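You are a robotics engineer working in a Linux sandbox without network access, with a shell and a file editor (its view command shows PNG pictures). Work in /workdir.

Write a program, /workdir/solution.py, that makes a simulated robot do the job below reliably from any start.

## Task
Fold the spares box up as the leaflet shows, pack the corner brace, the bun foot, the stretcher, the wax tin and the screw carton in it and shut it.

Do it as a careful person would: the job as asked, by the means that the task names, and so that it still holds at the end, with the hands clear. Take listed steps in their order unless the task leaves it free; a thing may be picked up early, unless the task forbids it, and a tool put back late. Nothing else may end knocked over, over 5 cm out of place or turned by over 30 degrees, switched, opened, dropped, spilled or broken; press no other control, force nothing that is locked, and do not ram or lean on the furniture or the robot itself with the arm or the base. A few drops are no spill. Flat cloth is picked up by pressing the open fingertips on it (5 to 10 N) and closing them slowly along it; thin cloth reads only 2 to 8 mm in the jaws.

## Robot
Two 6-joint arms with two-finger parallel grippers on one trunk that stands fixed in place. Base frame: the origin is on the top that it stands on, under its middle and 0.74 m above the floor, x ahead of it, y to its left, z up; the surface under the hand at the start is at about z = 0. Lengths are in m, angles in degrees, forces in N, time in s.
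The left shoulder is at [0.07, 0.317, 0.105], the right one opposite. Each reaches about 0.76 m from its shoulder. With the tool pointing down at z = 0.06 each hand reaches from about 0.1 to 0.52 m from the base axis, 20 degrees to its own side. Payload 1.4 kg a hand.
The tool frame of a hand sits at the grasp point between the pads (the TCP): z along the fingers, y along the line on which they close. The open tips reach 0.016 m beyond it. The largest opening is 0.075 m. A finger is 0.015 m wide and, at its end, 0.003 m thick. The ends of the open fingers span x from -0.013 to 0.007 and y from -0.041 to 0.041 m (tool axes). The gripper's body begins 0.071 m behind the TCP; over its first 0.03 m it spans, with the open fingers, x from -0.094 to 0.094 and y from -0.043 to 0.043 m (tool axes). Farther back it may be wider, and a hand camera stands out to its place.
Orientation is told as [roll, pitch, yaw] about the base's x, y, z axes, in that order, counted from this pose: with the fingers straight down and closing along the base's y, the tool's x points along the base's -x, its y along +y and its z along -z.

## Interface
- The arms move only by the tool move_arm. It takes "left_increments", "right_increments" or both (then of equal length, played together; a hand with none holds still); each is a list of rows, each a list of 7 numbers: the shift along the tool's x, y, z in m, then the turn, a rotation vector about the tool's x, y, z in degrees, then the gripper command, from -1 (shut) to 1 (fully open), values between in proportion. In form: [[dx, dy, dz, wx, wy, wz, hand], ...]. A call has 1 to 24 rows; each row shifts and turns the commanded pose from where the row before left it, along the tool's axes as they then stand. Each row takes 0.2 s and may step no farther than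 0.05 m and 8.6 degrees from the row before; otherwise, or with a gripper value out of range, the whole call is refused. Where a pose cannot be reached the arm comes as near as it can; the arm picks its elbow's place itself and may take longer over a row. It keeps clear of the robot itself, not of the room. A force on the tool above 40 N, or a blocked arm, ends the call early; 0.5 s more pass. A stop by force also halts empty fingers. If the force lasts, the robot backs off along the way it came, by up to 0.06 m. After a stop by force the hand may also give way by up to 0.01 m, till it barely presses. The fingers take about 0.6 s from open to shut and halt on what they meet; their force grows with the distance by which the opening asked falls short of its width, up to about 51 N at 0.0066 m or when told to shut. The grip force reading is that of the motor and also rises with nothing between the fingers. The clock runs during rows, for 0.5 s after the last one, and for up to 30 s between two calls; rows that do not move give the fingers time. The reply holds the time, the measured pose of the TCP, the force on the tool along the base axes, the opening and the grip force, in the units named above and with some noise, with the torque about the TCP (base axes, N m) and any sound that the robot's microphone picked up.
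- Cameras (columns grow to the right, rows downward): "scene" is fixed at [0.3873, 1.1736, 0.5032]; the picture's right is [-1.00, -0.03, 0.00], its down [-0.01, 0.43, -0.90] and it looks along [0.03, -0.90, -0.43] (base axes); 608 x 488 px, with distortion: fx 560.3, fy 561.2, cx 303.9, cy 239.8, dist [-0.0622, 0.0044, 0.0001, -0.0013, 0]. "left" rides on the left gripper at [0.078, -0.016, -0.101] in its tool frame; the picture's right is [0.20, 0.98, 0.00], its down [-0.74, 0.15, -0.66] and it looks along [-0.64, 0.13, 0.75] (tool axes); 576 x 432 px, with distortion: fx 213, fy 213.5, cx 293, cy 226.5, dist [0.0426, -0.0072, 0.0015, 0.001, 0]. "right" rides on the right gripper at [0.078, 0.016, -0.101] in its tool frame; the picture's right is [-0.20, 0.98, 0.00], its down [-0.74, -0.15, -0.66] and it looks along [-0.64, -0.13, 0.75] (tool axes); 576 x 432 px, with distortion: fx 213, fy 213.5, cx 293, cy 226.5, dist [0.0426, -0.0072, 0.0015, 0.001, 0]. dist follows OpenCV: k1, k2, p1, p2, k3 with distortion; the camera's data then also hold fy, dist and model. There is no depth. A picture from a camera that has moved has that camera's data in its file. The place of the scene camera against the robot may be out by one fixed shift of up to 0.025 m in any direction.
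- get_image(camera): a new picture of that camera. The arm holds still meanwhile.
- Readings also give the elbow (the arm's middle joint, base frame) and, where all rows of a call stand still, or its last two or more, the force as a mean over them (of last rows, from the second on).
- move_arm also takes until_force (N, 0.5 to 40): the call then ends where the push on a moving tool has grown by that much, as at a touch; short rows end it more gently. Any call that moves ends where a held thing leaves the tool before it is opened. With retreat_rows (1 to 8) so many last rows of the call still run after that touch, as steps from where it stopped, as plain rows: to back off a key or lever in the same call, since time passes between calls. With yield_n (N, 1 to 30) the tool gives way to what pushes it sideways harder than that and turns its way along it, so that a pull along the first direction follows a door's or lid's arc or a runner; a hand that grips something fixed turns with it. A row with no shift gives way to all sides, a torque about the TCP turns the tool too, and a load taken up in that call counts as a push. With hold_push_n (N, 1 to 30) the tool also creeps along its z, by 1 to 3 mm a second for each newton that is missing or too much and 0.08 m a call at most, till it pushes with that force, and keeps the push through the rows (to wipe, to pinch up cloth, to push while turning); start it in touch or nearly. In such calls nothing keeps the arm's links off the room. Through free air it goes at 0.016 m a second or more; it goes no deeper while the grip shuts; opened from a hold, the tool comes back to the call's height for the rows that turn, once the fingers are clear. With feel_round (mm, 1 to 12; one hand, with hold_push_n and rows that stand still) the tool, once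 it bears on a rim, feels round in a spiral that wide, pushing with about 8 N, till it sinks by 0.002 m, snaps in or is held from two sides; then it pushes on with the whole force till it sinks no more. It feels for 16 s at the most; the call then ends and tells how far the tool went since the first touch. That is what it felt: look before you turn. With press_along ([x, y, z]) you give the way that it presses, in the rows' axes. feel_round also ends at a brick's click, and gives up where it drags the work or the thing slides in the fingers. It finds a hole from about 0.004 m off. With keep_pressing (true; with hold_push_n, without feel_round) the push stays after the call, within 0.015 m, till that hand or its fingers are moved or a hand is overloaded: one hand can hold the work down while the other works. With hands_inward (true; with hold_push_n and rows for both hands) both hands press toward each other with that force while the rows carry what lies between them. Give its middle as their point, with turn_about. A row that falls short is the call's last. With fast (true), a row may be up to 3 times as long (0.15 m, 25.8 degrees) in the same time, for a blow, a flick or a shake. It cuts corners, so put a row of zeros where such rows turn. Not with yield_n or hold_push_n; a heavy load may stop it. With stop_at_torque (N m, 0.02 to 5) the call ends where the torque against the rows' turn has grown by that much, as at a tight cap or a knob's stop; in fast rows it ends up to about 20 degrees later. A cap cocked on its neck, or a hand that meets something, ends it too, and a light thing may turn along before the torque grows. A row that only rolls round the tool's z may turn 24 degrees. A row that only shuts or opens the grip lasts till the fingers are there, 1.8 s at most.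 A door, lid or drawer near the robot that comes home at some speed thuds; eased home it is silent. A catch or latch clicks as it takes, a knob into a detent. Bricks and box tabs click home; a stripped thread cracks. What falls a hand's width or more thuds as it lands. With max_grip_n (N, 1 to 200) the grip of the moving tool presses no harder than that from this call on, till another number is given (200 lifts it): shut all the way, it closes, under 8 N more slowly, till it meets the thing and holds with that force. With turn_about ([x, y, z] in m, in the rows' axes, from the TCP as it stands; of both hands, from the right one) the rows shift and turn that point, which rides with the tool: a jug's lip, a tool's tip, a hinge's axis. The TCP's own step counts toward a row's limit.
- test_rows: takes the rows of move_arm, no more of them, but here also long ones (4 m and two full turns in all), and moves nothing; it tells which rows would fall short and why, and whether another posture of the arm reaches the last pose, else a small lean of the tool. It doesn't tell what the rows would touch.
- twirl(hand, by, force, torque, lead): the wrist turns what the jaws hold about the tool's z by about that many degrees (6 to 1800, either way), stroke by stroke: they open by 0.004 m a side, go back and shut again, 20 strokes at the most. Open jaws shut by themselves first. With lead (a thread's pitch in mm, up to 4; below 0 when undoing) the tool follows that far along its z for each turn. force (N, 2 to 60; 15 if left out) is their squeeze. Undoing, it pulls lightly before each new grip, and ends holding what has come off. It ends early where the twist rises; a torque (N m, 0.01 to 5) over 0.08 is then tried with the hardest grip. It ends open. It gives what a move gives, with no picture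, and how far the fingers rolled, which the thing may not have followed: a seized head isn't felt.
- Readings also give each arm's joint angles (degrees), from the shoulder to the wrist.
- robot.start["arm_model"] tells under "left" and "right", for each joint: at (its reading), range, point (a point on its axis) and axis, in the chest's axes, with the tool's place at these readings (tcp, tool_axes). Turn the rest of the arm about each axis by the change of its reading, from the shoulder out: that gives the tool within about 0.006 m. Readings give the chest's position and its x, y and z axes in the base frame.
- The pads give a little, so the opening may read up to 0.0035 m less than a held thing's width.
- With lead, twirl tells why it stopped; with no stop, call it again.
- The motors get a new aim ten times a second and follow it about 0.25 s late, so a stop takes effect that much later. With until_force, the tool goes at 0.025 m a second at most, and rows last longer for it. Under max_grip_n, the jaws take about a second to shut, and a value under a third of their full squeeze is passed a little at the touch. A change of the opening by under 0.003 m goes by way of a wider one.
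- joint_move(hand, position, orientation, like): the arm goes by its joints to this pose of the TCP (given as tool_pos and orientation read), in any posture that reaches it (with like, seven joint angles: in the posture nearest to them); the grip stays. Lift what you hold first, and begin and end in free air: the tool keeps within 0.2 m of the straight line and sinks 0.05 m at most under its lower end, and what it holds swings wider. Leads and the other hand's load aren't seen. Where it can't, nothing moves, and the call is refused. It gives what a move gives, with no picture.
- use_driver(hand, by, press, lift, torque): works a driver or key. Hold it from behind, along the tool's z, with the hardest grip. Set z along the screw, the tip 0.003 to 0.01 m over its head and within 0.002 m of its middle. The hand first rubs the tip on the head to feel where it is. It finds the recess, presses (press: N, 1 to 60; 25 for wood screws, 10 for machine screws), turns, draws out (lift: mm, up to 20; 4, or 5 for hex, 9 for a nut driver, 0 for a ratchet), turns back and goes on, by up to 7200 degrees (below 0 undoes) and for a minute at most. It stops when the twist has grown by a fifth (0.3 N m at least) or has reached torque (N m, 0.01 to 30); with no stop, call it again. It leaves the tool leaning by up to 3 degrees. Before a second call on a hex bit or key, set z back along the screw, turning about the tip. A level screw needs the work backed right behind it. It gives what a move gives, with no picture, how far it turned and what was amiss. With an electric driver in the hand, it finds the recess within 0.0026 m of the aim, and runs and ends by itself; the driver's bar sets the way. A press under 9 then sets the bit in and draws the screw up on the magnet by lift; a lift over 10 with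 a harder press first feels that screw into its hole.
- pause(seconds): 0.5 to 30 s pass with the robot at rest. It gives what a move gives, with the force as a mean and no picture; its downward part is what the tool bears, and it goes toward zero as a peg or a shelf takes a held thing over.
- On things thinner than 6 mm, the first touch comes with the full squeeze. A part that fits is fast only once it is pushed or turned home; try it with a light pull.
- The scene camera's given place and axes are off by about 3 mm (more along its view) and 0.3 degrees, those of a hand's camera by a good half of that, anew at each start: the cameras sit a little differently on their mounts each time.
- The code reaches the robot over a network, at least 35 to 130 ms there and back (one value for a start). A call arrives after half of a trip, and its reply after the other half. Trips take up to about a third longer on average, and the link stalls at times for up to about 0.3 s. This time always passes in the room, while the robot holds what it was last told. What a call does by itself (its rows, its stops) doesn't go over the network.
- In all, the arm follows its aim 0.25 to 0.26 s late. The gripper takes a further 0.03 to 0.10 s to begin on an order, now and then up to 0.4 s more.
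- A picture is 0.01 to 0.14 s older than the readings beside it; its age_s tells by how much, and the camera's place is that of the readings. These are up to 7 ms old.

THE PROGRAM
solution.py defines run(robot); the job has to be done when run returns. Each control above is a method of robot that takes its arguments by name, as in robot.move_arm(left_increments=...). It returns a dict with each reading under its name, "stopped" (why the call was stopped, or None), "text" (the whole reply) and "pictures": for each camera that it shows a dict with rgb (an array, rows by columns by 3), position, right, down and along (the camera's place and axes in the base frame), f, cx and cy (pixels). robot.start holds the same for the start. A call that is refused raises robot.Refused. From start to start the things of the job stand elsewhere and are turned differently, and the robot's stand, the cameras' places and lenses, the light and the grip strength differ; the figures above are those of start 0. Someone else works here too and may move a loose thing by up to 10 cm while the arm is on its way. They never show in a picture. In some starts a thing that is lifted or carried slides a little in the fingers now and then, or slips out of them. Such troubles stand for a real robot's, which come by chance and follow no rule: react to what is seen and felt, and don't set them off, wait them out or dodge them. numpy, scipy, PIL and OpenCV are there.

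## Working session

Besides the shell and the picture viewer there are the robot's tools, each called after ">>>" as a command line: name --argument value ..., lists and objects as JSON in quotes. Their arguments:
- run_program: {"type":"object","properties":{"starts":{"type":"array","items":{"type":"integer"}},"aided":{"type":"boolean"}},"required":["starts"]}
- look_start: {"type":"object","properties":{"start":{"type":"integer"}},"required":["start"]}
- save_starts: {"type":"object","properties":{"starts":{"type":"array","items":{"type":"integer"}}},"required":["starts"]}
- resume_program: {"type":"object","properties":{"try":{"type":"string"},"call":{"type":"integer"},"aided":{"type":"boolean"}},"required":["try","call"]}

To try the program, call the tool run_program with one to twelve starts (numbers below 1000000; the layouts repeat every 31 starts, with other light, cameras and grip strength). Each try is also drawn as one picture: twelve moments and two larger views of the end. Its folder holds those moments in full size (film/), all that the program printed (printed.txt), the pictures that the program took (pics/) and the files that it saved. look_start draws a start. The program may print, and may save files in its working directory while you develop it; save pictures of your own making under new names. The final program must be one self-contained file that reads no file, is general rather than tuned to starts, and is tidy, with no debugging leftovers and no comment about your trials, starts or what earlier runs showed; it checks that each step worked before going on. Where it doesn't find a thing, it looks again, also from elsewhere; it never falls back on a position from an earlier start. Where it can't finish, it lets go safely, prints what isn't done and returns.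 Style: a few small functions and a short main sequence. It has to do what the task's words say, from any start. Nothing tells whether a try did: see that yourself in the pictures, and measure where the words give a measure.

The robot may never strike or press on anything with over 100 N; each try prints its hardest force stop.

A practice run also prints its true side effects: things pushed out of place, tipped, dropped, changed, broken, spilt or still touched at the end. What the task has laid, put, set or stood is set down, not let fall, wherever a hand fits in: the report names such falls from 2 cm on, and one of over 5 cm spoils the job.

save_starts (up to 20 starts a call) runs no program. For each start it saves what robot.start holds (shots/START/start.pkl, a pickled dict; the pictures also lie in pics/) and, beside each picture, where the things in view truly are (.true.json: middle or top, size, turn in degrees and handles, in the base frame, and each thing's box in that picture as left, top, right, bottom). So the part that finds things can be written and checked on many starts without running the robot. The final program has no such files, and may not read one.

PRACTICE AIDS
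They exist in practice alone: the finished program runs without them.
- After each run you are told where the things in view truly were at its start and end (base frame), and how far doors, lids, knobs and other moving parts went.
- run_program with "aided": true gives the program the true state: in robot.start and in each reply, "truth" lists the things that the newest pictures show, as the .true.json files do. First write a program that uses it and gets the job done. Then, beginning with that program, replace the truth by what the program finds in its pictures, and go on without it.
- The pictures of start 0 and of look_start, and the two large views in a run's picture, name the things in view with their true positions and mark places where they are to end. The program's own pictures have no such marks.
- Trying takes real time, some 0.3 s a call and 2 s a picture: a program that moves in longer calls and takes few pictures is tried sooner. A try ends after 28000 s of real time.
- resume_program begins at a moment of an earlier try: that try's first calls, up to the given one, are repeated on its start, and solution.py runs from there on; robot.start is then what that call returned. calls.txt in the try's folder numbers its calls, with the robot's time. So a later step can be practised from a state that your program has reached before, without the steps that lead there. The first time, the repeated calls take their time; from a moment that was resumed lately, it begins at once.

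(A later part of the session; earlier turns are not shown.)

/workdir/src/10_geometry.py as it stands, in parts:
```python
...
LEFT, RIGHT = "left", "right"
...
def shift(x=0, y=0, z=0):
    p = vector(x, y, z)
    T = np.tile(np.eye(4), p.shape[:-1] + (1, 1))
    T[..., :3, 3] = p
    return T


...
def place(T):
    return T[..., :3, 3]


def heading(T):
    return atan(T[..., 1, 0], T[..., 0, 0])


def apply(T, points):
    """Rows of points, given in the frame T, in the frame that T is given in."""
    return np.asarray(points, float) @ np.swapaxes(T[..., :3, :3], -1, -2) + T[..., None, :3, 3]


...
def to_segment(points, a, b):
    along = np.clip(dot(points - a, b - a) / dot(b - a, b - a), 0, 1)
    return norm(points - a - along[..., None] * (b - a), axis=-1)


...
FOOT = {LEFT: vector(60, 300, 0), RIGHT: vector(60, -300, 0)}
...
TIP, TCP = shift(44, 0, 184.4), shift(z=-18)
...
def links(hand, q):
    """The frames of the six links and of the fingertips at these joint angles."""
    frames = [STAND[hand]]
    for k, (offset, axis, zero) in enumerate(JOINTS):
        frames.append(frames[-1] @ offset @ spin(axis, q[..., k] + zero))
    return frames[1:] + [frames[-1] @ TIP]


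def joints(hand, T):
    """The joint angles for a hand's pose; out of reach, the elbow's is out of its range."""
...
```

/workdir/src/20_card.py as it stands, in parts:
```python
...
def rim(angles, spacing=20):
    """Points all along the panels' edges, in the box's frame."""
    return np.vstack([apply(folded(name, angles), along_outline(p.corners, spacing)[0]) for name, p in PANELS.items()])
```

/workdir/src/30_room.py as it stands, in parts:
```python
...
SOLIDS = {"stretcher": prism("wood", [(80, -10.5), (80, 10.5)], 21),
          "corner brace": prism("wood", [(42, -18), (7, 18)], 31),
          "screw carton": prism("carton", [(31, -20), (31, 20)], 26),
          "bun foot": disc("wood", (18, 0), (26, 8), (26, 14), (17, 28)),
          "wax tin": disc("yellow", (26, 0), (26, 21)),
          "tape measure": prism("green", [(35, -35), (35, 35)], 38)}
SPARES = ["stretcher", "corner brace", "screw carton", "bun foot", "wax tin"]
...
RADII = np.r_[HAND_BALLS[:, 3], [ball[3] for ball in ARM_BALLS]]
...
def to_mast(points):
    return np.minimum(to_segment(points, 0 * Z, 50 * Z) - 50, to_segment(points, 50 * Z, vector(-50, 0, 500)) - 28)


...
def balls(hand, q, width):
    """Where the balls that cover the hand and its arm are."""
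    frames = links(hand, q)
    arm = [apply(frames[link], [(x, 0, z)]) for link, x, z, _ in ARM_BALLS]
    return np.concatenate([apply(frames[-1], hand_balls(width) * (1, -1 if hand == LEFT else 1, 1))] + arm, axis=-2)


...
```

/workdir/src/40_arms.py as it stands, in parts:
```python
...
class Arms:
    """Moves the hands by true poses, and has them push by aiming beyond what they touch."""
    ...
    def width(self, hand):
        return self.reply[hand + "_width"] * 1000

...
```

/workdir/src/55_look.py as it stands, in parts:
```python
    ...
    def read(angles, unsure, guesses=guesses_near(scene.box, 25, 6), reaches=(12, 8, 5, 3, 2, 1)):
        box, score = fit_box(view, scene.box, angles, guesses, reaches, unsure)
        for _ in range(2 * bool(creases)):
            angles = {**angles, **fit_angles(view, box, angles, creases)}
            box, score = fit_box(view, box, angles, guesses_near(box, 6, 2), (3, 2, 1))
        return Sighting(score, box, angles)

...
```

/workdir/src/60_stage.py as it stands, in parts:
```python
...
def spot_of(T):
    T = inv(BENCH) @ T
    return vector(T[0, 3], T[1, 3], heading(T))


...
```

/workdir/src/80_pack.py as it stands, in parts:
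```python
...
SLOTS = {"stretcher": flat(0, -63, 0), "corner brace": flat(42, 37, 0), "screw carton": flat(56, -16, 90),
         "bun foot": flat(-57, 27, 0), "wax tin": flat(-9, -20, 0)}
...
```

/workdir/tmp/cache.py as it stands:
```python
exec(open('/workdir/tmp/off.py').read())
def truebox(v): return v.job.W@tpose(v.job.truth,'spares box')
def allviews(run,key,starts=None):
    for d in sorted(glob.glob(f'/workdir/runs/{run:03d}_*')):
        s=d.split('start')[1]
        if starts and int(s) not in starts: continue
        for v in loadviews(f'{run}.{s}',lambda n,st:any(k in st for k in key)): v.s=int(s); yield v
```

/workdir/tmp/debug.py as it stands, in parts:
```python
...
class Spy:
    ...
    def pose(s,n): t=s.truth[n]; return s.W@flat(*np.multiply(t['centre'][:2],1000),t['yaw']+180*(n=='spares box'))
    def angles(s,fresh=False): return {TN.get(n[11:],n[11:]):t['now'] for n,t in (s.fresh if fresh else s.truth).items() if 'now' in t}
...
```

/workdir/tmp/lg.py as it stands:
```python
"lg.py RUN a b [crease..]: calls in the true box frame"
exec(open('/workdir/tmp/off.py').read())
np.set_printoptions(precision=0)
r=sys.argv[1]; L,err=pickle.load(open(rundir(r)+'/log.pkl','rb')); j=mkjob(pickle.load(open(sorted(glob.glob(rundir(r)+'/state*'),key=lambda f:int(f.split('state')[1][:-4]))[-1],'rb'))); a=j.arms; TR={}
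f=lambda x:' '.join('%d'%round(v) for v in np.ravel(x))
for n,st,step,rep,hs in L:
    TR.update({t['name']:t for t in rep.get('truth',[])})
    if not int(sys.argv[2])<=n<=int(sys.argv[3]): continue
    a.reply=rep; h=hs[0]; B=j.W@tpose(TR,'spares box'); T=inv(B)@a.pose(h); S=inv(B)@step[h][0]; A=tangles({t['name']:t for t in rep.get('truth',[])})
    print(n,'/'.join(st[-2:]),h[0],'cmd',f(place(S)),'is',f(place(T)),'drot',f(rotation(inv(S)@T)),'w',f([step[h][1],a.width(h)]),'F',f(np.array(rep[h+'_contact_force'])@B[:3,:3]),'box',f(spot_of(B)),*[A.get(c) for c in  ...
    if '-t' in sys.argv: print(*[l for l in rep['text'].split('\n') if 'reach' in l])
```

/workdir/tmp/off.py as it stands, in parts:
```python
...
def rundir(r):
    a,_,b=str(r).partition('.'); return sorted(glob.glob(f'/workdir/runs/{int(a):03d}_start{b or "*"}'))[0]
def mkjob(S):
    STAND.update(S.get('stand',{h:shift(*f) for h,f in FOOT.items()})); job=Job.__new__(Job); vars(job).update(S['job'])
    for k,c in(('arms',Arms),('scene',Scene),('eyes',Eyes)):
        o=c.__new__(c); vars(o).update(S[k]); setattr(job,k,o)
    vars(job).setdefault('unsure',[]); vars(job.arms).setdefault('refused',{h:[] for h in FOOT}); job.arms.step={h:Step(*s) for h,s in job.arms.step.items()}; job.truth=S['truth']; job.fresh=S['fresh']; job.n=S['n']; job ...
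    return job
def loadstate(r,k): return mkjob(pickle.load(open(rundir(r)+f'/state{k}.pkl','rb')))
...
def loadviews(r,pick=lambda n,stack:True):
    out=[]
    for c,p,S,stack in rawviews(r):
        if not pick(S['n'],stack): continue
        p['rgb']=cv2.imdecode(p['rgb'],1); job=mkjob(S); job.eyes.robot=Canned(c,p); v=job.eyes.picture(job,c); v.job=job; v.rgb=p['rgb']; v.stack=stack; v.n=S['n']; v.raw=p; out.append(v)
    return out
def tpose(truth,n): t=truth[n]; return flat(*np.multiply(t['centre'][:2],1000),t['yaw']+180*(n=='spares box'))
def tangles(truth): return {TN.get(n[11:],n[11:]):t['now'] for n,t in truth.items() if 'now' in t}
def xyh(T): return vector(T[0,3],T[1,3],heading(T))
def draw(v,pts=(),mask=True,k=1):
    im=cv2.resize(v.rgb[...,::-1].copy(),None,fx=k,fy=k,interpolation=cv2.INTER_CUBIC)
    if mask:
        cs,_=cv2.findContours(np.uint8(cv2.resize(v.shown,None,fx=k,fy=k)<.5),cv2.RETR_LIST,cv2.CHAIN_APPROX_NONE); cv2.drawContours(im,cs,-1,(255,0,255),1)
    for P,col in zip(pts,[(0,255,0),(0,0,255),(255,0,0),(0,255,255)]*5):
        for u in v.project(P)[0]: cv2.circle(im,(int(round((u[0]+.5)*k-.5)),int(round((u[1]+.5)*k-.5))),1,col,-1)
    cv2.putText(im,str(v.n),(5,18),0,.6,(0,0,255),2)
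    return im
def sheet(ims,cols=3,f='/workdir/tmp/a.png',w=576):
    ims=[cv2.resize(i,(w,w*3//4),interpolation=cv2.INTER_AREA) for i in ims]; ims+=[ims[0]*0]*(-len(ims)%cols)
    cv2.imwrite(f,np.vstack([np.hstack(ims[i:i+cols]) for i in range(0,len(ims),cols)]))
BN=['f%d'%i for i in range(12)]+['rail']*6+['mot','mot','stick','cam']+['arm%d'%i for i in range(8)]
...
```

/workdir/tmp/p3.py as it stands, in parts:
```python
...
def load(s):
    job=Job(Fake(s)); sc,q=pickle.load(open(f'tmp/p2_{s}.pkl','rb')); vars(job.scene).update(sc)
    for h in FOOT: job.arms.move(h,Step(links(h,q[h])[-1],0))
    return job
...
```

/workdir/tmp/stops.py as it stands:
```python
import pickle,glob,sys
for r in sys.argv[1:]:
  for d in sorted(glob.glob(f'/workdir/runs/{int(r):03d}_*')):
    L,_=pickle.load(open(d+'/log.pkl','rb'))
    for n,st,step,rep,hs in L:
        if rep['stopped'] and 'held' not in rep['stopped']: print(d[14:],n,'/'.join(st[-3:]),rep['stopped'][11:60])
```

View /workdir/tmp/a.png

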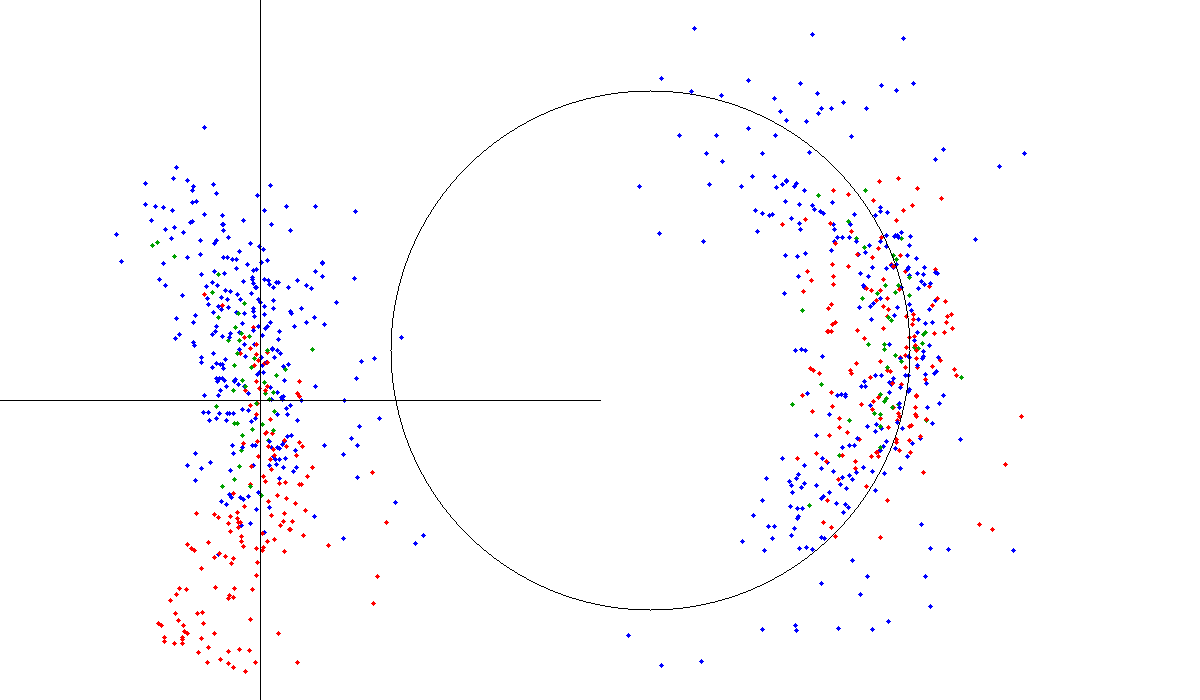

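```bash
cd /workdir && cat > tmp/body5.py <<'EOF'
exec(open('/workdir/tmp/off.py').read())
np.set_printoptions(precision=0)
from scipy.optimize import least_squares
B,OK=pickle.load(open('/workdir/tmp/body4.pkl','rb')); h=RIGHT
W=np.array([b[0] for b in B]); Q=np.array([b[1] for b in B]); F=links(h,Q); M=inv(F[0])@F[-1]
H0=np.array([(x,y*j,z,r,j) for j in(1,-1) for x,y,z,r in[(0,1,-4,4),(0,6,-35,7),(-3,18,-70,11),(-60,18,-70,11)]]+[(x,y,-100,17,0) for x in(-8,-80) for y in(-30,30)]+[(-44,0,-165,34,0),(78,16,-119,22,0),(90,0,-135,20,0),(90,35,-135,20,0),(45,0,-140,16,0)],float)
B0=np.array([(0,0,-80,45),(0,0,-40,45),(20,15,0,45),(20,-15,0,45),(20,0,-20,45)],float)
def G(x):
    H=H0.copy(); H[:,:4]+=x[:H0[:,:4].size].reshape(-1,4); Bb=B0+x[H0[:,:4].size:].reshape(-1,4)
    c=apply(M,H[:,:3]+np.multiply.outer(W/2,H[:,4:]*Y)); d=norm(c[:,:,None]-Bb[:,:3],axis=-1)-H[:,3:4]-Bb[:,3]
    return d,H,Bb
x=np.zeros(H0[:,:4].size+B0.size)
for t in (3,1.5,.5,.1):
    def res(x):
        d=G(x)[0].reshape(len(W),-1); m=d.min(1); return np.r_[m-t*np.log(np.exp(-(d-m[:,None])/t).sum(1))+t*.7,x/np.tile([8,8,8,4],len(x)//4)]
    x=least_squares(res,x,loss='soft_l1',f_scale=2,max_nfev=25).x
d,H,Bb=G(x); m=d.min((1,2)); print(np.percentile(m,[0,2,10,50,90,98,100]).round(1).tolist())
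print(np.c_[H,np.bincount(d.min(2).argmin(1),minlength=len(H))]); print(np.c_[Bb,np.bincount(d.min(1).argmin(1),minlength=len(Bb))])
for w,q in((64,(58,-11,139,67,1,-56)),(64,(70,1,134,70,-7,-44)),(64,(43,-20,142,66,12,-70)),(75,(58,-27,146,58,17,-78))):
    F=links(h,np.array([q],float)); M=inv(F[0])@F[-1]; W=np.array([w]); d=G(x)[0][0]; print(d.min(),np.unravel_index(d.argmin(),d.shape),(to_mast(balls(h,np.array(q,float),w))-RADII).min())
EOF
python3 tmp/body5.py; python3 -c "
import pickle
for s in (15,16,2): print(pickle.load(open(f'/workdir/runs/095_start{s}/log.pkl','rb'))[1])"
```

```text
[-11.3, -6.2, -3.3, -0.1, 3.9, 19.9, 40.2]
[[  23.  -11.   -1.   -6.    1.   13.]
 [  -4.    2.  -29.   12.    1.   25.]
 [   0.   16.  -81.    9.    1.   43.]
 [ -50.    9.  -87.   20.    1.   17.]
 [  11.    5.   -1.    3.   -1.   29.]
 [  -4.   -6.  -59.   12.   -1.   24.]
 [  -3.  -18.  -88.    9.   -1.   36.]
 [ -55.   -3.  -82.   22.   -1.   16.]
 [  -8.  -37. -101.    7.    0.   34.]
 [  -5.   23.  -92.   15.    0.   14.]
 [ -63.  -26.  -91.   16.    0.    2.]
 [ -68.   31. -114.   18.    0.    5.]
 [ -48.    3. -162.   28.    0.    7.]
 [  87.   21.  -84.   -5.    0.   47.]
 [  98.   12. -114.    4.    0.   47.]
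 [  81.   18. -127.   17.    0.   87.]
 [  63.    9. -139.   16.    0.   20.]]
[[ 27. -20. -90.  31.  27.]
 [  8.  31. -48.  41.  22.]
 [ 26.   1.  22.  38. 101.]
 [ -6. -21.  48.  44.  11.]
 [ 29.   1.  -0.  42. 305.]]
11.677369641761352 (np.int64(2), np.int64(4)) 118.4548644098642
26.712507004913704 (np.int64(2), np.int64(4)) 87.55831499950676
4.3302201450348505 (np.int64(2), np.int64(4)) 150.02020532516107
13.229498305321371 (np.int64(2), np.int64(4)) 112.94142436978552
{'left': array([ 0.11315612, -0.05476162,  0.00737681, -1.36158051, -0.03565704,
       -0.28301634]), 'right': array([-0.13682552, -0.30035556, -0.10014769, -1.28431366,  0.5964073 ,
       -0.33501245])}
{'left': array([-0.10694839, -0.08447965, -0.35616593, -1.95685891, -0.68949005,
        1.28089208]), 'right': array([ 0.04841215,  0.34517897,  0.26171071,  0.21612166, -0.90771735,
       -2.45824007])}
{'left': array([-0.23570041,  0.33609464, -0.2051857 ,  0.34167851,  1.23096227,
        1.76040293]), 'right': array([ 0.31447582, -0.09457632, -0.18160607, -2.12360396, -1.5190749 ,
        2.9944913 ])}
```

```bash
cd /workdir && cat > tmp/body6.py <<'EOF'
exec(open('/workdir/tmp/off.py').read())
np.set_printoptions(precision=0)
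B,OK=pickle.load(open('/workdir/tmp/body4.pkl','rb')); h=RIGHT
for s,ns in ((15,(329,342,356,369)),(16,(414,))):
    L,_=pickle.load(open(f'/workdir/runs/095_start{s}/log.pkl','rb'))
    for n,st,step,rep,hs in L:
        if n in ns:
            a=Arms.__new__(Arms); a.reply=rep; q=joints(h,a.read(h)@inv(TCP)); w=a.width(h); B.append((w,q)); T=links(h,q)[-1]
            print(n,(apply(T,[(0,w/2,0),(0,-w/2,0),(78,16,-119)])-FOOT[h]).ravel())
pickle.dump((B,OK),open('/workdir/tmp/body6.pkl','wb'))
W=np.array([b[0] for b in B]); Q=np.array([b[1] for b in B]); C=balls(h,Q,W)[:,:22]; g=(to_segment(C,FOOT[h],FOOT[h]+105*Z)-65-RADII[:22])
for i in np.argsort(-g.min(1))[:22]: print(round(g[i].min()),BN[g[i].argmin()],W[i].round(),(C[i,[0,6,21]]-FOOT[h]).ravel(),Q[i])
EOF
python3 tmp/body6.py; python3 -c "
import cv2,glob,numpy as np
fs=sorted(glob.glob('/workdir/runs/095_start15/pics/*right.png'))[-14:]; ims=[cv2.imread(f) for f in fs[:6]]
cv2.imwrite('/workdir/tmp/a.png',np.vstack([np.hstack(ims[:2]),np.hstack(ims[2:4])]))"
```

```text
329 [ 57.  59.  28. 114.  84.  14. 122.  23. 151.]
342 [ 57.  62.  34. 115.  86.  19. 109.  61. 167.]
356 [ 55.  61.  26. 113.  84.  11. 128.  -9. 127.]
369 [ 56.  60.  26. 113.  84.  11. 125.   6. 139.]
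414 [ 40. 112.  15.  94. 164.  15. 133.  46. 102.]
39 rail 0.0 [123.  61.   7. 122.  59.   8.  11. 125.  60.] [ 57.  -9. 143.  61. -35.  65.]
32 f4 75.0 [112.  53.   8. 169. 104.  12. 160.  23. 137.] [ 58. -22. 148.  54. -12. -74.]
29 f5 75.0 [127.  35.   5. 188.  78.  23. 148.  -8. 138.] [ 54. -31. 154.  49. -18. -71.]
28 f3 75.0 [ 92.  41.  16. 150.  86.  -8. 163.  55. 137.] [ 62.   2. 139.  64. -12. -67.]
28 f4 75.0 [ 94.  63.  32. 151. 115.  29. 121.  73. 170.] [ 78.  -4. 140.  64. -23. -51.]
26 f4 75.0 [ 40. 110.  19.  96. 163.  18. 133.  46. 102.] [ 58. -28. 146.  57.  18. -75.]
26 cam 0.0 [ 54.  80.  11.  56.  81.  11.  61.  80. 151.] [ 85.   9. 136.  68.  -9. -29.]
23 f4 75.0 [ 109.  -51.    9.  136. -122.   -1.   -1. -124.   57.] [-62. -22. 149.  56.  35. -81.]
21 cam 75.0 [188.  37.   2. 162. -30.  30.  68.  81.  59.] [ 32. -22. 149.  46. -39.  44.]
19 f0 75.0 [ 81.  34.  29. 131. -19.  54.  68.  53. 168.] [ 36.   9. 130.  75. -19.   5.]
18 cam 75.0 [137.  13.  65.  96. -43.  31.  65. -34. 177.] [-39.  -0. 132.  73.  23. -13.]
17 f11 75.0 [194. -54.  41. 137.  -4.  30. 171. -15. 175.] [-58. -28. 153.  56.  29.  71.]
16 f0 64.0 [ 57.  64.  37. 116.  89.  23. 109.  61. 167.] [ 70.   1. 134.  72.  -8. -44.]
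16 cam 75.0 [ 97.  32.  50.  79. -35.  16.  68. -44. 165.] [-25.   9. 132.  75.  16. -22.]
15 rail 0.0 [111. -50.   6. 109. -50.   5.  89. -37. 143.] [-79.  -3. 149.  56.  28.  20.]
15 rail 75.0 [198. -34.  60. 131. -13.  27. 162.  71. 147.] [-17. -55. 154.  56.  -6.  90.]
15 cam 75.0 [ 68.  60.  19. 126.  19.  49.  39.  77. 155.] [ 53.  10. 131.  73. -20.  11.]
14 cam 75.0 [ 85.  49.  18. 144.   7.  44.  61.  59. 156.] [ 46.   8. 132.  71. -21.   3.]
14 f10 75.0 [164.  40.  35. 107. -12.  29.  72.  97. 126.] [  2. -38. 147.  58.  -8.  50.]
14 cam 0.0 [123.  51.  53. 125.  50.  54.  60.  32. 176.] [ 65.  -8. 137.  69. -27. -13.]
14 cam 0.0 [113.  79.  46. 115.  78.  47.  22.  84. 151.] [ 72.   6. 130.  72. -31.  14.]
13 f0 64.0 [ 57.  60.  32. 116.  85.  17. 122.  23. 151.] [ 58. -11. 139.  68.   0. -56.]
```

View /workdir/tmp/a.png

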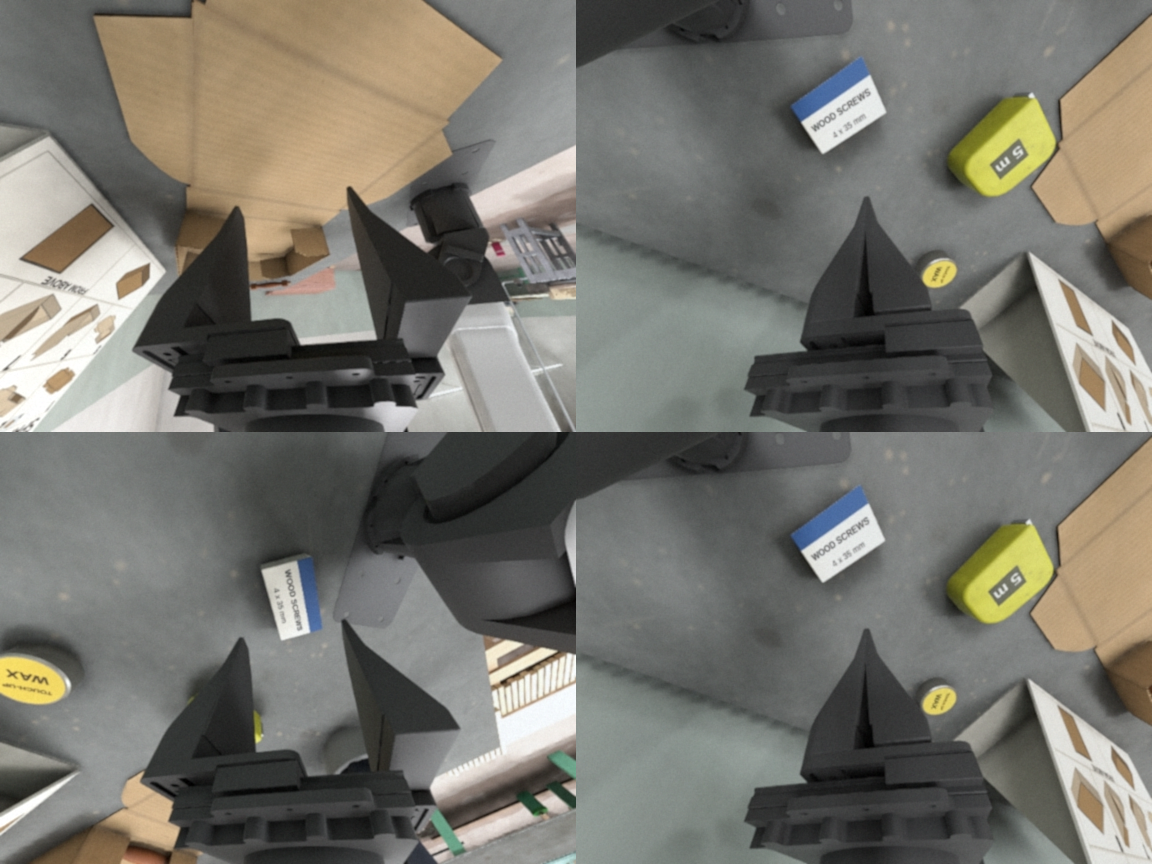

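```bash
cd /workdir && cat > tmp/body5.py <<'EOF'
exec(open('/workdir/tmp/off.py').read())
np.set_printoptions(precision=0)
from scipy.optimize import least_squares
B,OK=pickle.load(open('/workdir/tmp/body6.pkl','rb')); h=RIGHT
W=np.array([b[0] for b in B]); Q=np.array([b[1] for b in B]); F=links(h,Q); M=inv(F[0])@F[-1]; N=shift(*-FOOT[h])@F[-1]
H0=np.array([(x,y*j,z,r,j) for j in(1,-1) for x,y,z,r in[(0,1,-4,4),(0,6,-35,7),(-3,18,-70,11),(-60,18,-70,11)]]+[(x,y,-100,17,0) for x in(-8,-80) for y in(-30,30)]+[(-44,0,-165,34,0),(78,16,-119,22,0),(90,0,-135,20,0),(90,35,-135,20,0),(45,0,-140,16,0)],float)
B0=np.array([(0,0,-40,45),(20,15,0,45),(20,-15,0,45),(20,0,20,45),(0,64,-10,60),(0,0,40,40)],float)
def G(x):
    H=H0.copy(); H[:,:4]+=x[:H0[:,:4].size].reshape(-1,4); Bb=B0+x[H0[:,:4].size:].reshape(-1,4); H[4:8,:4]=H[:4,:4]*(1,-1,1,1)
    p=H[:,:3]+np.multiply.outer(W/2,H[:,4:]*Y); c=apply(M,p); d=norm(c[:,:,None]-Bb[:,:3],axis=-1)
    c=apply(N,p); d[:,:,4]=to_segment(c,Bb[4,:3],Bb[4,:3]*(1,-1,1)); d[:,:,5]=norm(c-Bb[5,:3],axis=-1)
    return d-H[:,3:4]-Bb[:,3],H,Bb
x=np.zeros(H0[:,:4].size+B0.size)
for t in (3,1.5,.5,.1):
    def res(x):
        d=G(x)[0].reshape(len(W),-1); m=d.min(1); return np.r_[m-t*np.log(np.exp(-(d-m[:,None])/t).sum(1))+t*.7,x/np.tile([8,8,8,4],len(x)//4)]
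    x=least_squares(res,x,loss='soft_l1',f_scale=2,max_nfev=25).x
d,H,Bb=G(x); m=d.min((1,2)); print(np.percentile(m,[0,2,10,50,90,98,100]).round(1).tolist(),m[-5:])
print(np.c_[H,np.bincount(d.min(2).argmin(1),minlength=len(H))]); print(np.c_[Bb,np.bincount(d.min(1).argmin(1),minlength=len(Bb))])
for i in np.argsort(-m)[:10]: print(m[i].round(),Q[i],W[i],(balls(h,Q[i],W[i])[[0,6,21]]-FOOT[h]).ravel())
EOF
python3 tmp/body5.py; python3 tmp/lg.py 95.30 346 395 -q | sed 's/box [0-9 -]*q/q/'| grep "take_hold" | head -12; python3 - <<'EOF'
exec(open('/workdir/tmp/cache.py').read())
V=loadviews('95.30',lambda n,st:344<n<395 and ('find_spare' in st or 'check_spare' in st)); ims=[]
for v in V:
    T=v.job.W@tpose(v.job.truth,'stretcher'); print(v.n,v.stack[-1],xyh(T),xyh(v.job.scene.places['stretcher']),v.job.arms.angles(LEFT).round())
    ims.append(draw(v,[apply(T,SOLIDS['stretcher'].corners),apply(v.job.scene.places['stretcher'],SOLIDS['stretcher'].corners)]))
sheet(ims[:4],2)
EOF
```

```text
[-19.7, -6.5, -3.6, -0.1, 3.5, 9.1, 17.1] [ 9.  5.  2.  6. -1.]
[[  16.   -6.    1.   -1.    1.   12.]
 [  -8.   -1.  -41.   14.    1.   23.]
 [  -3.   15.  -81.   10.    1.   50.]
 [ -66.   -3.  -78.   28.    1.   17.]
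 [  16.    6.    1.   -1.   -1.   10.]
 [  -8.    1.  -41.   14.   -1.   28.]
 [  -3.  -15.  -81.   10.   -1.   45.]
 [ -66.    3.  -78.   28.   -1.   23.]
 [ -11.  -36. -102.    7.    0.   31.]
 [ -10.   12.  -96.   24.    0.   12.]
 [ -82.  -25.  -99.   16.    0.    2.]
 [ -55.   23.  -99.   16.    0.    4.]
 [ -55.    5. -154.   29.    0.    9.]
 [  82.   19. -106.    9.    0.   95.]
 [  90.   14. -126.    9.    0.   48.]
 [  84.   25. -129.   10.    0.   39.]
 [  62.    8. -137.   14.    0.   23.]]
[[ -4.   0. -40.  44.   0.]
 [ 33.   2.  -4.  39. 213.]
 [ 13.  -9.  -1.  42.  15.]
 [ 29.   1.  18.  39. 173.]
 [ 16.  83.  40.  29.  64.]
 [  7.  -0.  22.  41.   6.]]
17.0 [ 65.  -8. 137.  69. -27. -13.] 0.0 [123.  51.  53. 125.  50.  54.  60.  32. 176.]
16.0 [-30.  11. 131.  77.  15. -11.] 75.0 [108.  24.  52.  70. -39.  28.  80. -36. 176.]
13.0 [ 41.   7. 140.  67.  -6. -29.] 0.0 [ 74.  10.   9.  75.   9.   9.  83.   3. 148.]
12.0 [ 67. -21. 139.  63. -18. -21.] 75.0 [ 77.  92.  40. 151.  91.  62.  62.  28. 165.]
11.0 [-39.  -0. 132.  73.  23. -13.] 75.0 [137.  13.  65.  96. -43.  31.  65. -34. 177.]
10.0 [-12.  11. 131.  80.  11. -22.] 0.0 [ 68.   4.  47.  68.   2.  47.  78. -34. 181.]
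10.0 [ 36.   9. 130.  75. -19.   5.] 75.0 [ 81.  34.  29. 131. -19.  54.  68.  53. 168.]
9.0 [ 49.  11. 134.  62. -21.  -8.] 75.0 [ 92.  54.  -6. 160.  24.  13.  76.  53. 134.]
9.0 [ 72.   6. 133.  62. -39.   7.] 0.0 [145.  98.  34. 147.  97.  35.  44.  83. 129.]
9.0 [ 58. -11. 139.  68.   0. -56.] 64.0 [ 57.  60.  32. 116.  85.  17. 122.  23. 151.]
348 take_hold/travel l cmd 93 409 52 is 94 409 57 drot 0 0 0 w 45 45 F 0 1 0 q 14 53 65 2 2 52
350 carry_spare/take_hold l cmd 120 456 21 is 116 450 -10 drot 3 2 0 w 45 45 F 2 3 1 q 14 80 25 19 2 52
351 carry_spare/take_hold l cmd 120 456 13 is 118 458 14 drot 0 0 0 w 21 21 F -3 -3 0 q 14 77 29 15 2 52
352 take_hold/set_jaws l cmd 120 456 13 is 121 458 21 drot -1 -1 0 w 0 1 F 0 2 0 q 14 76 29 14 2 52
362 take_hold/travel l cmd 51 413 54 is 51 413 56 drot 0 0 0 w 45 45 F 0 -1 -1 q 21 51 63 12 -11 51
364 carry_spare/take_hold l cmd 82 453 18 is 78 451 -2 drot 2 1 0 w 45 45 F 2 6 0 q 20 76 28 25 -11 51
365 carry_spare/take_hold l cmd 82 453 12 is 80 458 21 drot -1 -1 0 w 21 25 F 1 1 2 q 20 71 34 20 -10 51
366 take_hold/set_jaws l cmd 82 453 12 is 81 454 14 drot 0 0 0 w 0 0 F 0 0 0 q 20 72 32 21 -10 51
377 take_hold/travel l cmd 40 431 54 is 38 431 55 drot 0 0 0 w 45 45 F 0 -1 -1 q 23 52 66 6 -16 65
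379 carry_spare/take_hold l cmd 75 471 21 is 73 473 25 drot 0 0 0 w 45 45 F 1 2 0 q 22 72 34 17 -15 64
380 carry_spare/take_hold l cmd 75 471 13 is 73 472 14 drot 0 0 0 w 21 21 F -3 -5 -1 q 22 72 36 15 -14 64
381 take_hold/set_jaws l cmd 75 471 13 is 74 475 22 drot -1 0 0 w 0 0 F 0 -1 0 q 22 72 36 14 -14 64
347 look_at [746.58 509.51 -17.73] [745.87 509.46 162.44] [ 20.  44.  51.  44.   4. -38.]
349 check_spare [746.58 509.51 -17.73] [747.43 516.24 162.12] [14. 53. 65.  2.  2. 52.]
361 look_at [752.75 522.43 -21.73] [747.43 516.24 162.12] [ 23.  31.  78.  18.  -3. -11.]
363 check_spare [752.75 522.43 -21.73] [751.58 528.46 158.63] [ 21.  51.  63.  12. -11.  51.]
376 look_at [755.91 535.4  -31.73] [751.58 528.46 158.63] [ 24.  33.  75.  19.  -3. -12.]
378 check_spare [755.91 535.4  -31.73] [755.62 540.94 147.84] [ 23.  52.  66.   6. -16.  65.]
391 look_at [762.02 543.32 -37.73] [755.62 540.94 147.84] [ 24.  35.  72.  20.  -3. -12.]
393 check_spare [762.02 543.32 -37.73] [761.28 550.58 -37.94] [ 23.  53.  67.   2. -12.  61.]
```

View /workdir/tmp/a.png

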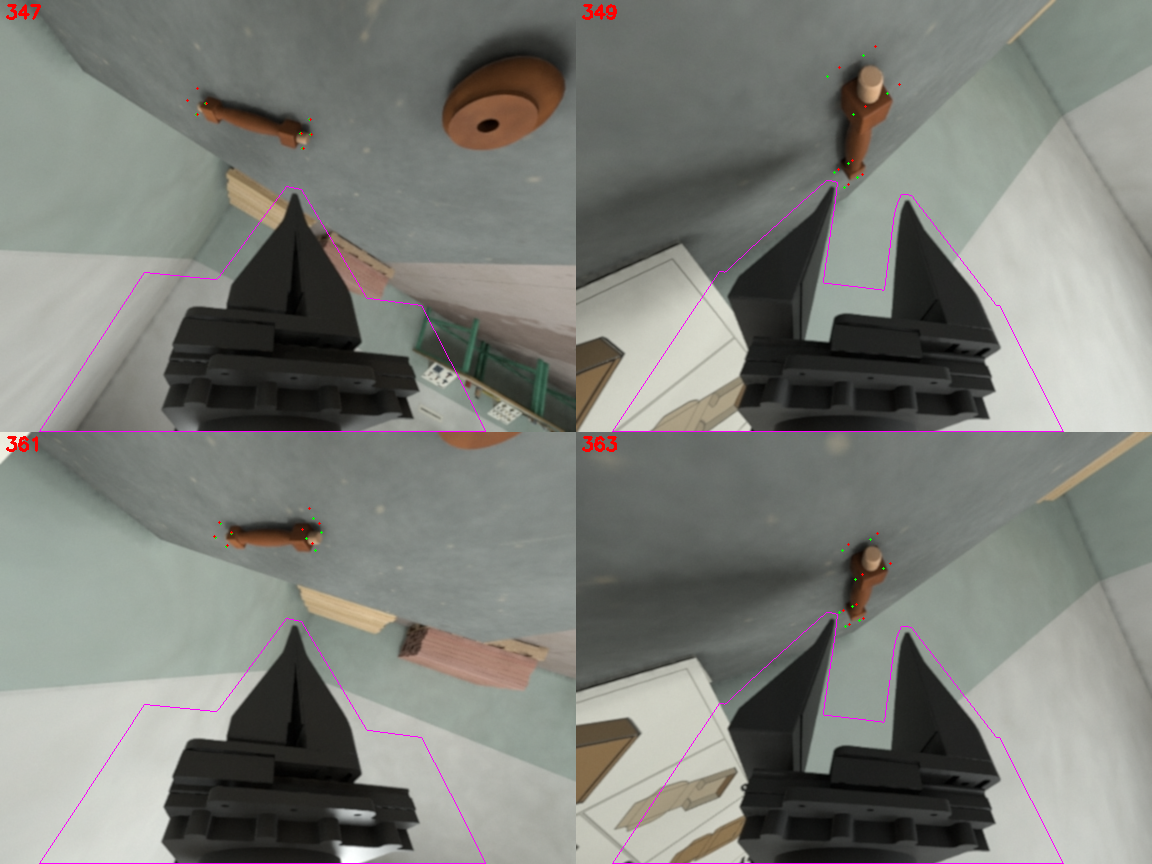

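```bash
cd /workdir && cat > tmp/far.py <<'EOF'
exec(open('/workdir/tmp/off.py').read())
np.set_printoptions(precision=0); R=[]
for d in sorted(glob.glob(f'/workdir/runs/{int(sys.argv[1]):03d}_*')):
    L,err=pickle.load(open(d+'/log.pkl','rb')); j=mkjob(pickle.load(open(d+'/state1.pkl','rb'))); a=j.arms
    for n,st,step,rep,hs in L:
        if 'take_hold' in st and 'travel' not in st:
            a.reply=rep; h=hs[0]; e=joints(h,step[h][0])[2]
            if e<62: R.append((round(e),d[-7:],n,place(a.pose(h)-step[h][0]).round().tolist()))
for r in sorted(R): print(*r)
EOF
python3 tmp/far.py 95; grep -E "^(348|349|350|351|352) " runs/095_start30/calls.txt | cut -c1-100; python3 - <<'EOF'
import pickle,numpy as np
L=pickle.load(open('/workdir/tmp/layouts.pkl','rb'))
for n in ('stretcher','corner brace','bun foot'): print(n,sorted((int(np.hypot(T[n]['centre'][0]*1000-60,T[n]['centre'][1]*1000-300)),s) for s,T in (L.items() if isinstance(L,dict) else enumerate(L)) if n in T)[-7:])
for n in ('wax tin','screw carton'): print(n,sorted(((int(T[n]['centre'][0]*1000-60),int(T[n]['centre'][1]*1000+300)),s) for s,T in (L.items() if isinstance(L,dict) else enumerate(L)) if n in T)[:10],[s for s,T in (L.items() if isinstance(L,dict) else enumerate(L)) if n not in T])
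EOF
```

```text
28 start30 350 [-7.0, -2.0, -32.0]
29 start30 351 [1.0, 3.0, 1.0]
29 start30 352 [2.0, 1.0, 8.0]
29 start30 409 [-5.0, -1.0, -25.0]
30 start30 364 [-4.0, 2.0, -20.0]
31 start30 410 [0.0, 1.0, -2.0]
31 start30 411 [-0.0, 1.0, -2.0]
32 _start5 318 [1.0, -1.0, 4.0]
32 _start5 319 [1.0, -1.0, 2.0]
32 _start5 320 [1.0, 1.0, 4.0]
32 _start8 274 [0.0, 1.0, 2.0]
32 _start8 275 [2.0, -0.0, -0.0]
32 _start8 276 [1.0, 0.0, -0.0]
32 start30 365 [2.0, 5.0, 9.0]
32 start30 366 [-0.0, 2.0, 2.0]
33 start13 323 [0.0, 1.0, 3.0]
34 start13 324 [2.0, 1.0, 8.0]
34 start13 325 [2.0, 3.0, 9.0]
34 start30 394 [-1.0, 2.0, -6.0]
35 start30 379 [0.0, 2.0, 4.0]
35 start30 395 [2.0, 4.0, 5.0]
35 start30 396 [2.0, 2.0, 4.0]
36 start15 273 [-0.0, 1.0, 3.0]
36 start15 274 [1.0, 1.0, 1.0]
36 start15 275 [-1.0, 2.0, 1.0]
36 start16 338 [-1.0, 1.0, 3.0]
36 start16 339 [-0.0, 1.0, 2.0]
36 start16 340 [1.0, 1.0, 1.0]
36 start30 380 [-1.0, 2.0, 1.0]
36 start30 381 [2.0, 4.0, 9.0]
37 start15 293 [0.0, 0.0, 3.0]
38 _start7 397 [1.0, -1.0, 4.0]
38 _start7 398 [0.0, -2.0, -1.0]
38 _start7 399 [1.0, -1.0, 0.0]
38 start13 395 [-1.0, -2.0, 2.0]
38 start13 396 [-0.0, -1.0, -2.0]
38 start13 397 [-1.0, -1.0, -1.0]
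38 start15 294 [-0.0, 0.0, 0.0]
38 start15 295 [0.0, 0.0, 0.0]
40 _start8 347 [2.0, -0.0, 2.0]
40 _start8 348 [2.0, -0.0, 0.0]
40 _start8 349 [2.0, 0.0, 0.0]
47 start30 99 [-0.0, -1.0, 3.0]
47 start30 100 [-1.0, -1.0, 0.0]
47 start30 101 [-1.0, -1.0, 0.0]
48 _start5 357 [2.0, -2.0, 4.0]
48 _start5 358 [2.0, -3.0, 1.0]
48 _start5 359 [1.0, -2.0, 1.0]
48 start25 116 [1.0, -0.0, 5.0]
48 start25 117 [1.0, -1.0, -2.0]
48 start25 118 [0.0, -1.0, -0.0]
49 _start7 456 [2.0, -0.0, 2.0]
49 _start7 457 [1.0, -0.0, -0.0]
49 _start7 458 [2.0, 0.0, 1.0]
50 _start3 361 [0.0, 1.0, 4.0]
50 _start3 362 [-1.0, 2.0, -1.0]
50 _start3 363 [-0.0, 0.0, -1.0]
51 _start5 301 [-1.0, 1.0, 1.0]
51 _start5 302 [1.0, 2.0, -1.0]
51 _start5 303 [-0.0, 3.0, -1.0]
53 start16 396 [0.0, -2.0, 3.0]
53 start16 397 [0.0, -1.0, 0.0]
53 start16 398 [0.0, -1.0, 1.0]
56 _start2 293 [-0.0, -1.0, 1.0]
56 _start2 294 [1.0, -1.0, -0.0]
56 _start2 295 [1.0, -0.0, 1.0]
58 _start8 291 [2.0, 0.0, 3.0]
58 _start8 292 [1.0, 1.0, -0.0]
58 _start8 293 [2.0, 0.0, -0.0]
58 start13 306 [1.0, -0.0, 4.0]
58 start13 307 [1.0, 0.0, 2.0]
58 start13 308 [2.0, 0.0, 2.0]
348 869.9 s move_arm
349 870.0 s get_image
350 873.3 s move_arm
351 875.1 s move_arm
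352 877.1 s move_arm
stretcher [(659, 16), (671, 23), (686, 4), (690, 22), (702, 24), (715, 30), (716, 26)]
corner brace [(525, 20), (542, 29), (591, 15), (597, 5), (612, 17), (620, 14), (713, 13)]
bun foot [(586, 27), (587, 29), (590, 28), (598, 10), (599, 17), (621, 20), (625, 23)]
wax tin [((71, 135), 16), ((78, 148), 23), ((93, 55), 2), ((100, 102), 28), ((105, 99), 10), ((117, 99), 11), ((153, 86), 19), ((176, 37), 24), ((188, 113), 9), ((196, 79), 1)] []
screw carton [((46, 175), 22), ((80, 96), 0), ((82, 79), 15), ((91, 123), 27), ((91, 133), 13), ((119, 76), 14), ((163, 116), 6), ((177, 66), 3), ((183, 168), 21), ((185, 258), 1)] []
```

```bash
cd /workdir && cat > tmp/it.py <<'EOF'
"it.py RUN.S a b name: an item in the box's and hand's frames"
exec(open('/workdir/tmp/off.py').read())
np.set_printoptions(precision=0)
r=sys.argv[1]; L,err=pickle.load(open(rundir(r)+'/log.pkl','rb')); j=mkjob(pickle.load(open(sorted(glob.glob(rundir(r)+'/state*'),key=lambda f:int(f.split('state')[1][:-4]))[-1],'rb'))); a=j.arms; TR={}
f=lambda x:' '.join('%d'%round(v) for v in np.ravel(x))
for n,st,step,rep,hs in L:
    fresh={t['name']:t for t in rep.get('truth',[])}; TR.update(fresh)
    if not int(sys.argv[2])<=n<=int(sys.argv[3]): continue
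    a.reply=rep; h=hs[0]; B=j.W@tpose(TR,'spares box'); o=[]
    for nm in sys.argv[4:]:
        if nm in fresh: T=j.W@tpose(TR,nm)@shift(z=TR[nm]['centre'][2]*1000); o+=[nm[:3],f(place(inv(B)@T)),'h',f(heading(inv(B)@T)),'t',TR[nm]['tilt'],'inhand',f(place(inv(a.pose(h))@T))]
    print(n,st[-1],h[0],f(place(inv(B)@a.pose(h))),'w',f([a.width(h),rep[h+'_finger_force']]),*o,(rep['stopped'] or '')[:40])
EOF
python3 tmp/it.py 95.13 305 316 stretcher; python3 tmp/it.py 95.13 434 445 'wax tin'; python3 - <<'EOF'
exec(open('/workdir/tmp/off.py').read())
np.set_printoptions(precision=0)
for s in (3,5,7,8,13,16):
    j=loadstate(f'95.{s}',15); B=tpose(j.truth,'spares box')
    print(s,*[(n[:3],(xyh(inv(B)@tpose(j.truth,n))-xyh(SLOTS[n]))[:2+(not SOLIDS[n].rounding)].round().tolist()) for n in SPARES])
EOF
```

```text
306 take_hold l -11 325 8 w 45 0 str -10 321 11 h -95 t 0 inhand 2 -1 -4 
307 take_hold l -10 326 6 w 22 0 str -10 321 11 h -95 t 0 inhand 1 -1 -6 
308 set_jaws l -10 326 7 w 19 17 str -10 321 11 h -95 t 0 inhand 2 0 -7 
309 carry_spare l -14 304 35 w 19 16 str -16 299 39 h -95 t 1 inhand 2 2 -6 
310 travel l 20 77 97 w 19 17 str 17 75 102 h -147 t 4 inhand 1 0 -6 
311 travel l 0 -44 85 w 0 42 str 7 -21 14 h -163 t 0 inhand 29 22 65 stopped in row 15 (left hand): the held 
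312 let_go l 0 -43 85 w 0 42 str 7 -21 14 h -163 t 0 inhand 29 21 65 
313 let_go r 257 -396 287 w 0 42 str 7 -21 14 h -163 t 0 inhand -60 329 407 
314 set_jaws l 1 -43 85 w 20 0 str 7 -21 14 h -163 t 0 inhand 29 22 65 
315 let_go l 1 -42 115 w 20 0 str 7 -21 14 h -163 t 0 inhand 45 20 90 
316 travel l -37 -116 171 w 0 42 str 7 -21 14 h -163 t 0 inhand -9 56 179 
434 set_jaws l 12 -207 7 w 50 16 wax 13 -206 14 h 109 t 0 inhand -1 2 -7 
435 carry_spare l 5 -197 43 w 50 16 wax 5 -197 50 h 109 t 0 inhand -2 0 -7 
436 travel l 9 -72 82 w 50 16 wax 10 -72 89 h -134 t 5 inhand -2 0 -7 
437 travel l -9 -27 78 w 50 17 wax -8 -27 85 h -104 t 0 inhand -2 0 -7 
438 set_down l -8 -23 26 w 50 16 wax -8 -23 34 h -103 t 1 inhand -2 0 -8 
439 set_down l -8 -20 23 w 50 16 wax -7 -20 33 h -104 t 10 inhand -3 -1 -10 
440 set_jaws l -3 -16 18 w 50 0 wax -2 -4 26 h -85 t 35 inhand -15 -1 -3 
441 set_down l -4 -18 18 w 61 0 wax -2 -4 26 h -85 t 35 inhand -16 -2 -3 
442 set_down l -10 -26 77 w 61 0 wax -4 -4 26 h -86 t 34 inhand -8 -7 55 
443 travel l -37 17 91 w 0 42 wax -4 -4 26 h -86 t 34 inhand 19 -23 69 
445 travel l -358 94 255 w 0 41 wax -4 -4 26 h -86 t 34 inhand 330 -275 57 
3 ('str', [1.0, -0.0, -1.0]) ('cor', [0.0, 1.0, -0.0]) ('scr', [1.0, -2.0, -0.0]) ('bun', [-2.0, -0.0]) ('wax', [-4.0, -3.0])
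5 ('str', [-3.0, 4.0, -5.0]) ('cor', [-3.0, 0.0, 0.0]) ('scr', [2.0, -2.0, 0.0]) ('bun', [-5.0, -1.0]) ('wax', [-1.0, -4.0])
7 ('str', [2.0, -1.0, 180.0]) ('cor', [-1.0, -0.0, 179.0]) ('scr', [-2.0, -2.0, -180.0]) ('bun', [4.0, -2.0]) ('wax', [-2.0, -0.0])
8 ('str', [-3.0, 1.0, 180.0]) ('cor', [-2.0, 3.0, 180.0]) ('scr', [1.0, -3.0, 0.0]) ('bun', [2.0, -1.0]) ('wax', [-0.0, -2.0])
13 ('str', [4.0, 42.0, -161.0]) ('cor', [0.0, 3.0, -2.0]) ('scr', [-2.0, -15.0, 1.0]) ('bun', [-1.0, -2.0]) ('wax', [5.0, 16.0])
16 ('str', [-1.0, -0.0, -180.0]) ('cor', [-3.0, 1.0, 0.0]) ('scr', [-2.0, -2.0, 0.0]) ('bun', [-1.0, -2.0]) ('wax', [2.0, -1.0])
```

```bash
cd /workdir && tr '\n' ' ' < runs/095_start26/printed.txt | grep -o '|4@.*' | head -c 900; echo; tr '\n' ' ' < runs/095_start11/printed.txt | head -c 1200; echo; python3 tmp/stops.py 95 | cut -c1-200| head -30; python3 - <<'EOF'
exec(open('/workdir/tmp/cache.py').read())
V=loadviews('95.26',lambda n,st:n>150 and 'inspect' in st); ims=[]
for v in V:
    A=tangles(v.job.truth); print(v.n,v.stack[-2:],spot_of(truebox(v)),place(inv(truebox(v))@v.pose),A['right front ear'],A['right side'])
    ims.append(draw(v,[apply(truebox(v),rim(A,8))]))
sheet(ims[1:5],2)
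EOF
```

```text
|4@140 ((30,-245,125,25),25,(-90,10)) LFE=78 |5@156 ((30,-245,125,25),0,(90,0)) RFE=2/77.5 Trying again: the right front ear stands at only 2 degrees. ((30,-245,125,25),0,(90,-12)) Trying again: the fingers missed the card. RFE=2/77.5 ((30,-245,125,25),0,(90,12)) Trying again: the fingers missed the card. RFE=2/77.5 ((30,-245,125,25),25,(90,0)) Trying again: the fingers missed the card. RFE=2/77.5 ((30,-245,125,25),25,(90,-12)) FAILED turn the right front ear in the fingers missed the card 

|0@0 |1@64 (-35,0,180) LS=84 |2@100 CARRY[267. 202.   1.]->[262. 203.   1.] |3@109 (35,12,0) Trying again: the left arm fell short (stopped in row 1 (left hand): the force on the tool passed its limit at 40 N (the readings are from after the stop)). RS=42/35.2 (15,12,0) Trying again: the left arm fell short (stopped in row 3 (left hand): the force on the tool passed its limit at 40 N (the readings are from after the stop)). RS=51 (35,12,0) RS=82 |4@170 ((30,-245,100,25),25,(-90,0)) LFE=80 |5@186 ((30,-245,100,25),0,(90,0)) RFE=79/None |6@197 ((50,-262,100,35),0,(-90,10)) LBE=87 |7@213 ((30,-245,125,25),25,(90,0)) RBE=90 |8@229 CARRY[266. 173.  -3.]->[266. 175.  -3.] (0,12,0) Trying again: the left arm fell short (stopped in row 2 (left hand): the force on the tool passed its limit at 40 N (the readings are from after the stop)). IW=40/29.8 |9@263 ((30,-245,125,25),) Trying again: the inner wall didn't roll in. FW=2 IW=19/None ((30,-245,100,25),) Trying again: the inner wall didn't roll in. FW=1 IW=22/None ((50,-262,100,35),) Trying again: the inner wall didn't roll in. FW=2 IW=20/None ((-10,-230,140,25),) Trying again: the inner wall didn't roll in. FW=1 IW=27/None ((30,-245,125,25
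095_start11 125 fold_up/lever row 1 (left hand): the force on the tool passed i
095_start11 142 fold_up/lever row 3 (left hand): the force on the tool passed i
095_start11 257 fold_up/lever row 2 (left hand): the force on the tool passed i
095_start13 86 fold_up/lever row 2 (left hand): the force on the tool passed i
095_start15 213 fold_up/lever row 2 (left hand): the force on the tool passed i
095_start30 129 fold_up/lever row 6 (left hand): the force on the tool passed i
095_start8 79 fold_up/lever row 4 (left hand): the force on the tool passed i
156 ['inspect', 'look_at'] [270.03 203.88   1.16] [-32.32 -21.69 278.74] -0.2 81.6
167 ['inspect', 'look_at'] [270.03 203.88   1.16] [-192.71   53.67  279.79] 77.5 81.8
174 ['inspect', 'look_at'] [268.62 203.87   1.16] [-142.78 -144.4   267.21] 77.5 81.8
193 ['inspect', 'look_at'] [268.62 203.87   1.16] [-188.52   52.52  280.92] 77.5 81.8
211 ['inspect', 'look_at'] [267.92 203.16   1.16] [-190.87   53.43  280.35] 77.5 81.8
228 ['inspect', 'look_at'] [267.92 203.16   1.16] [-193.31   53.56  280.56] 77.5 81.7
```

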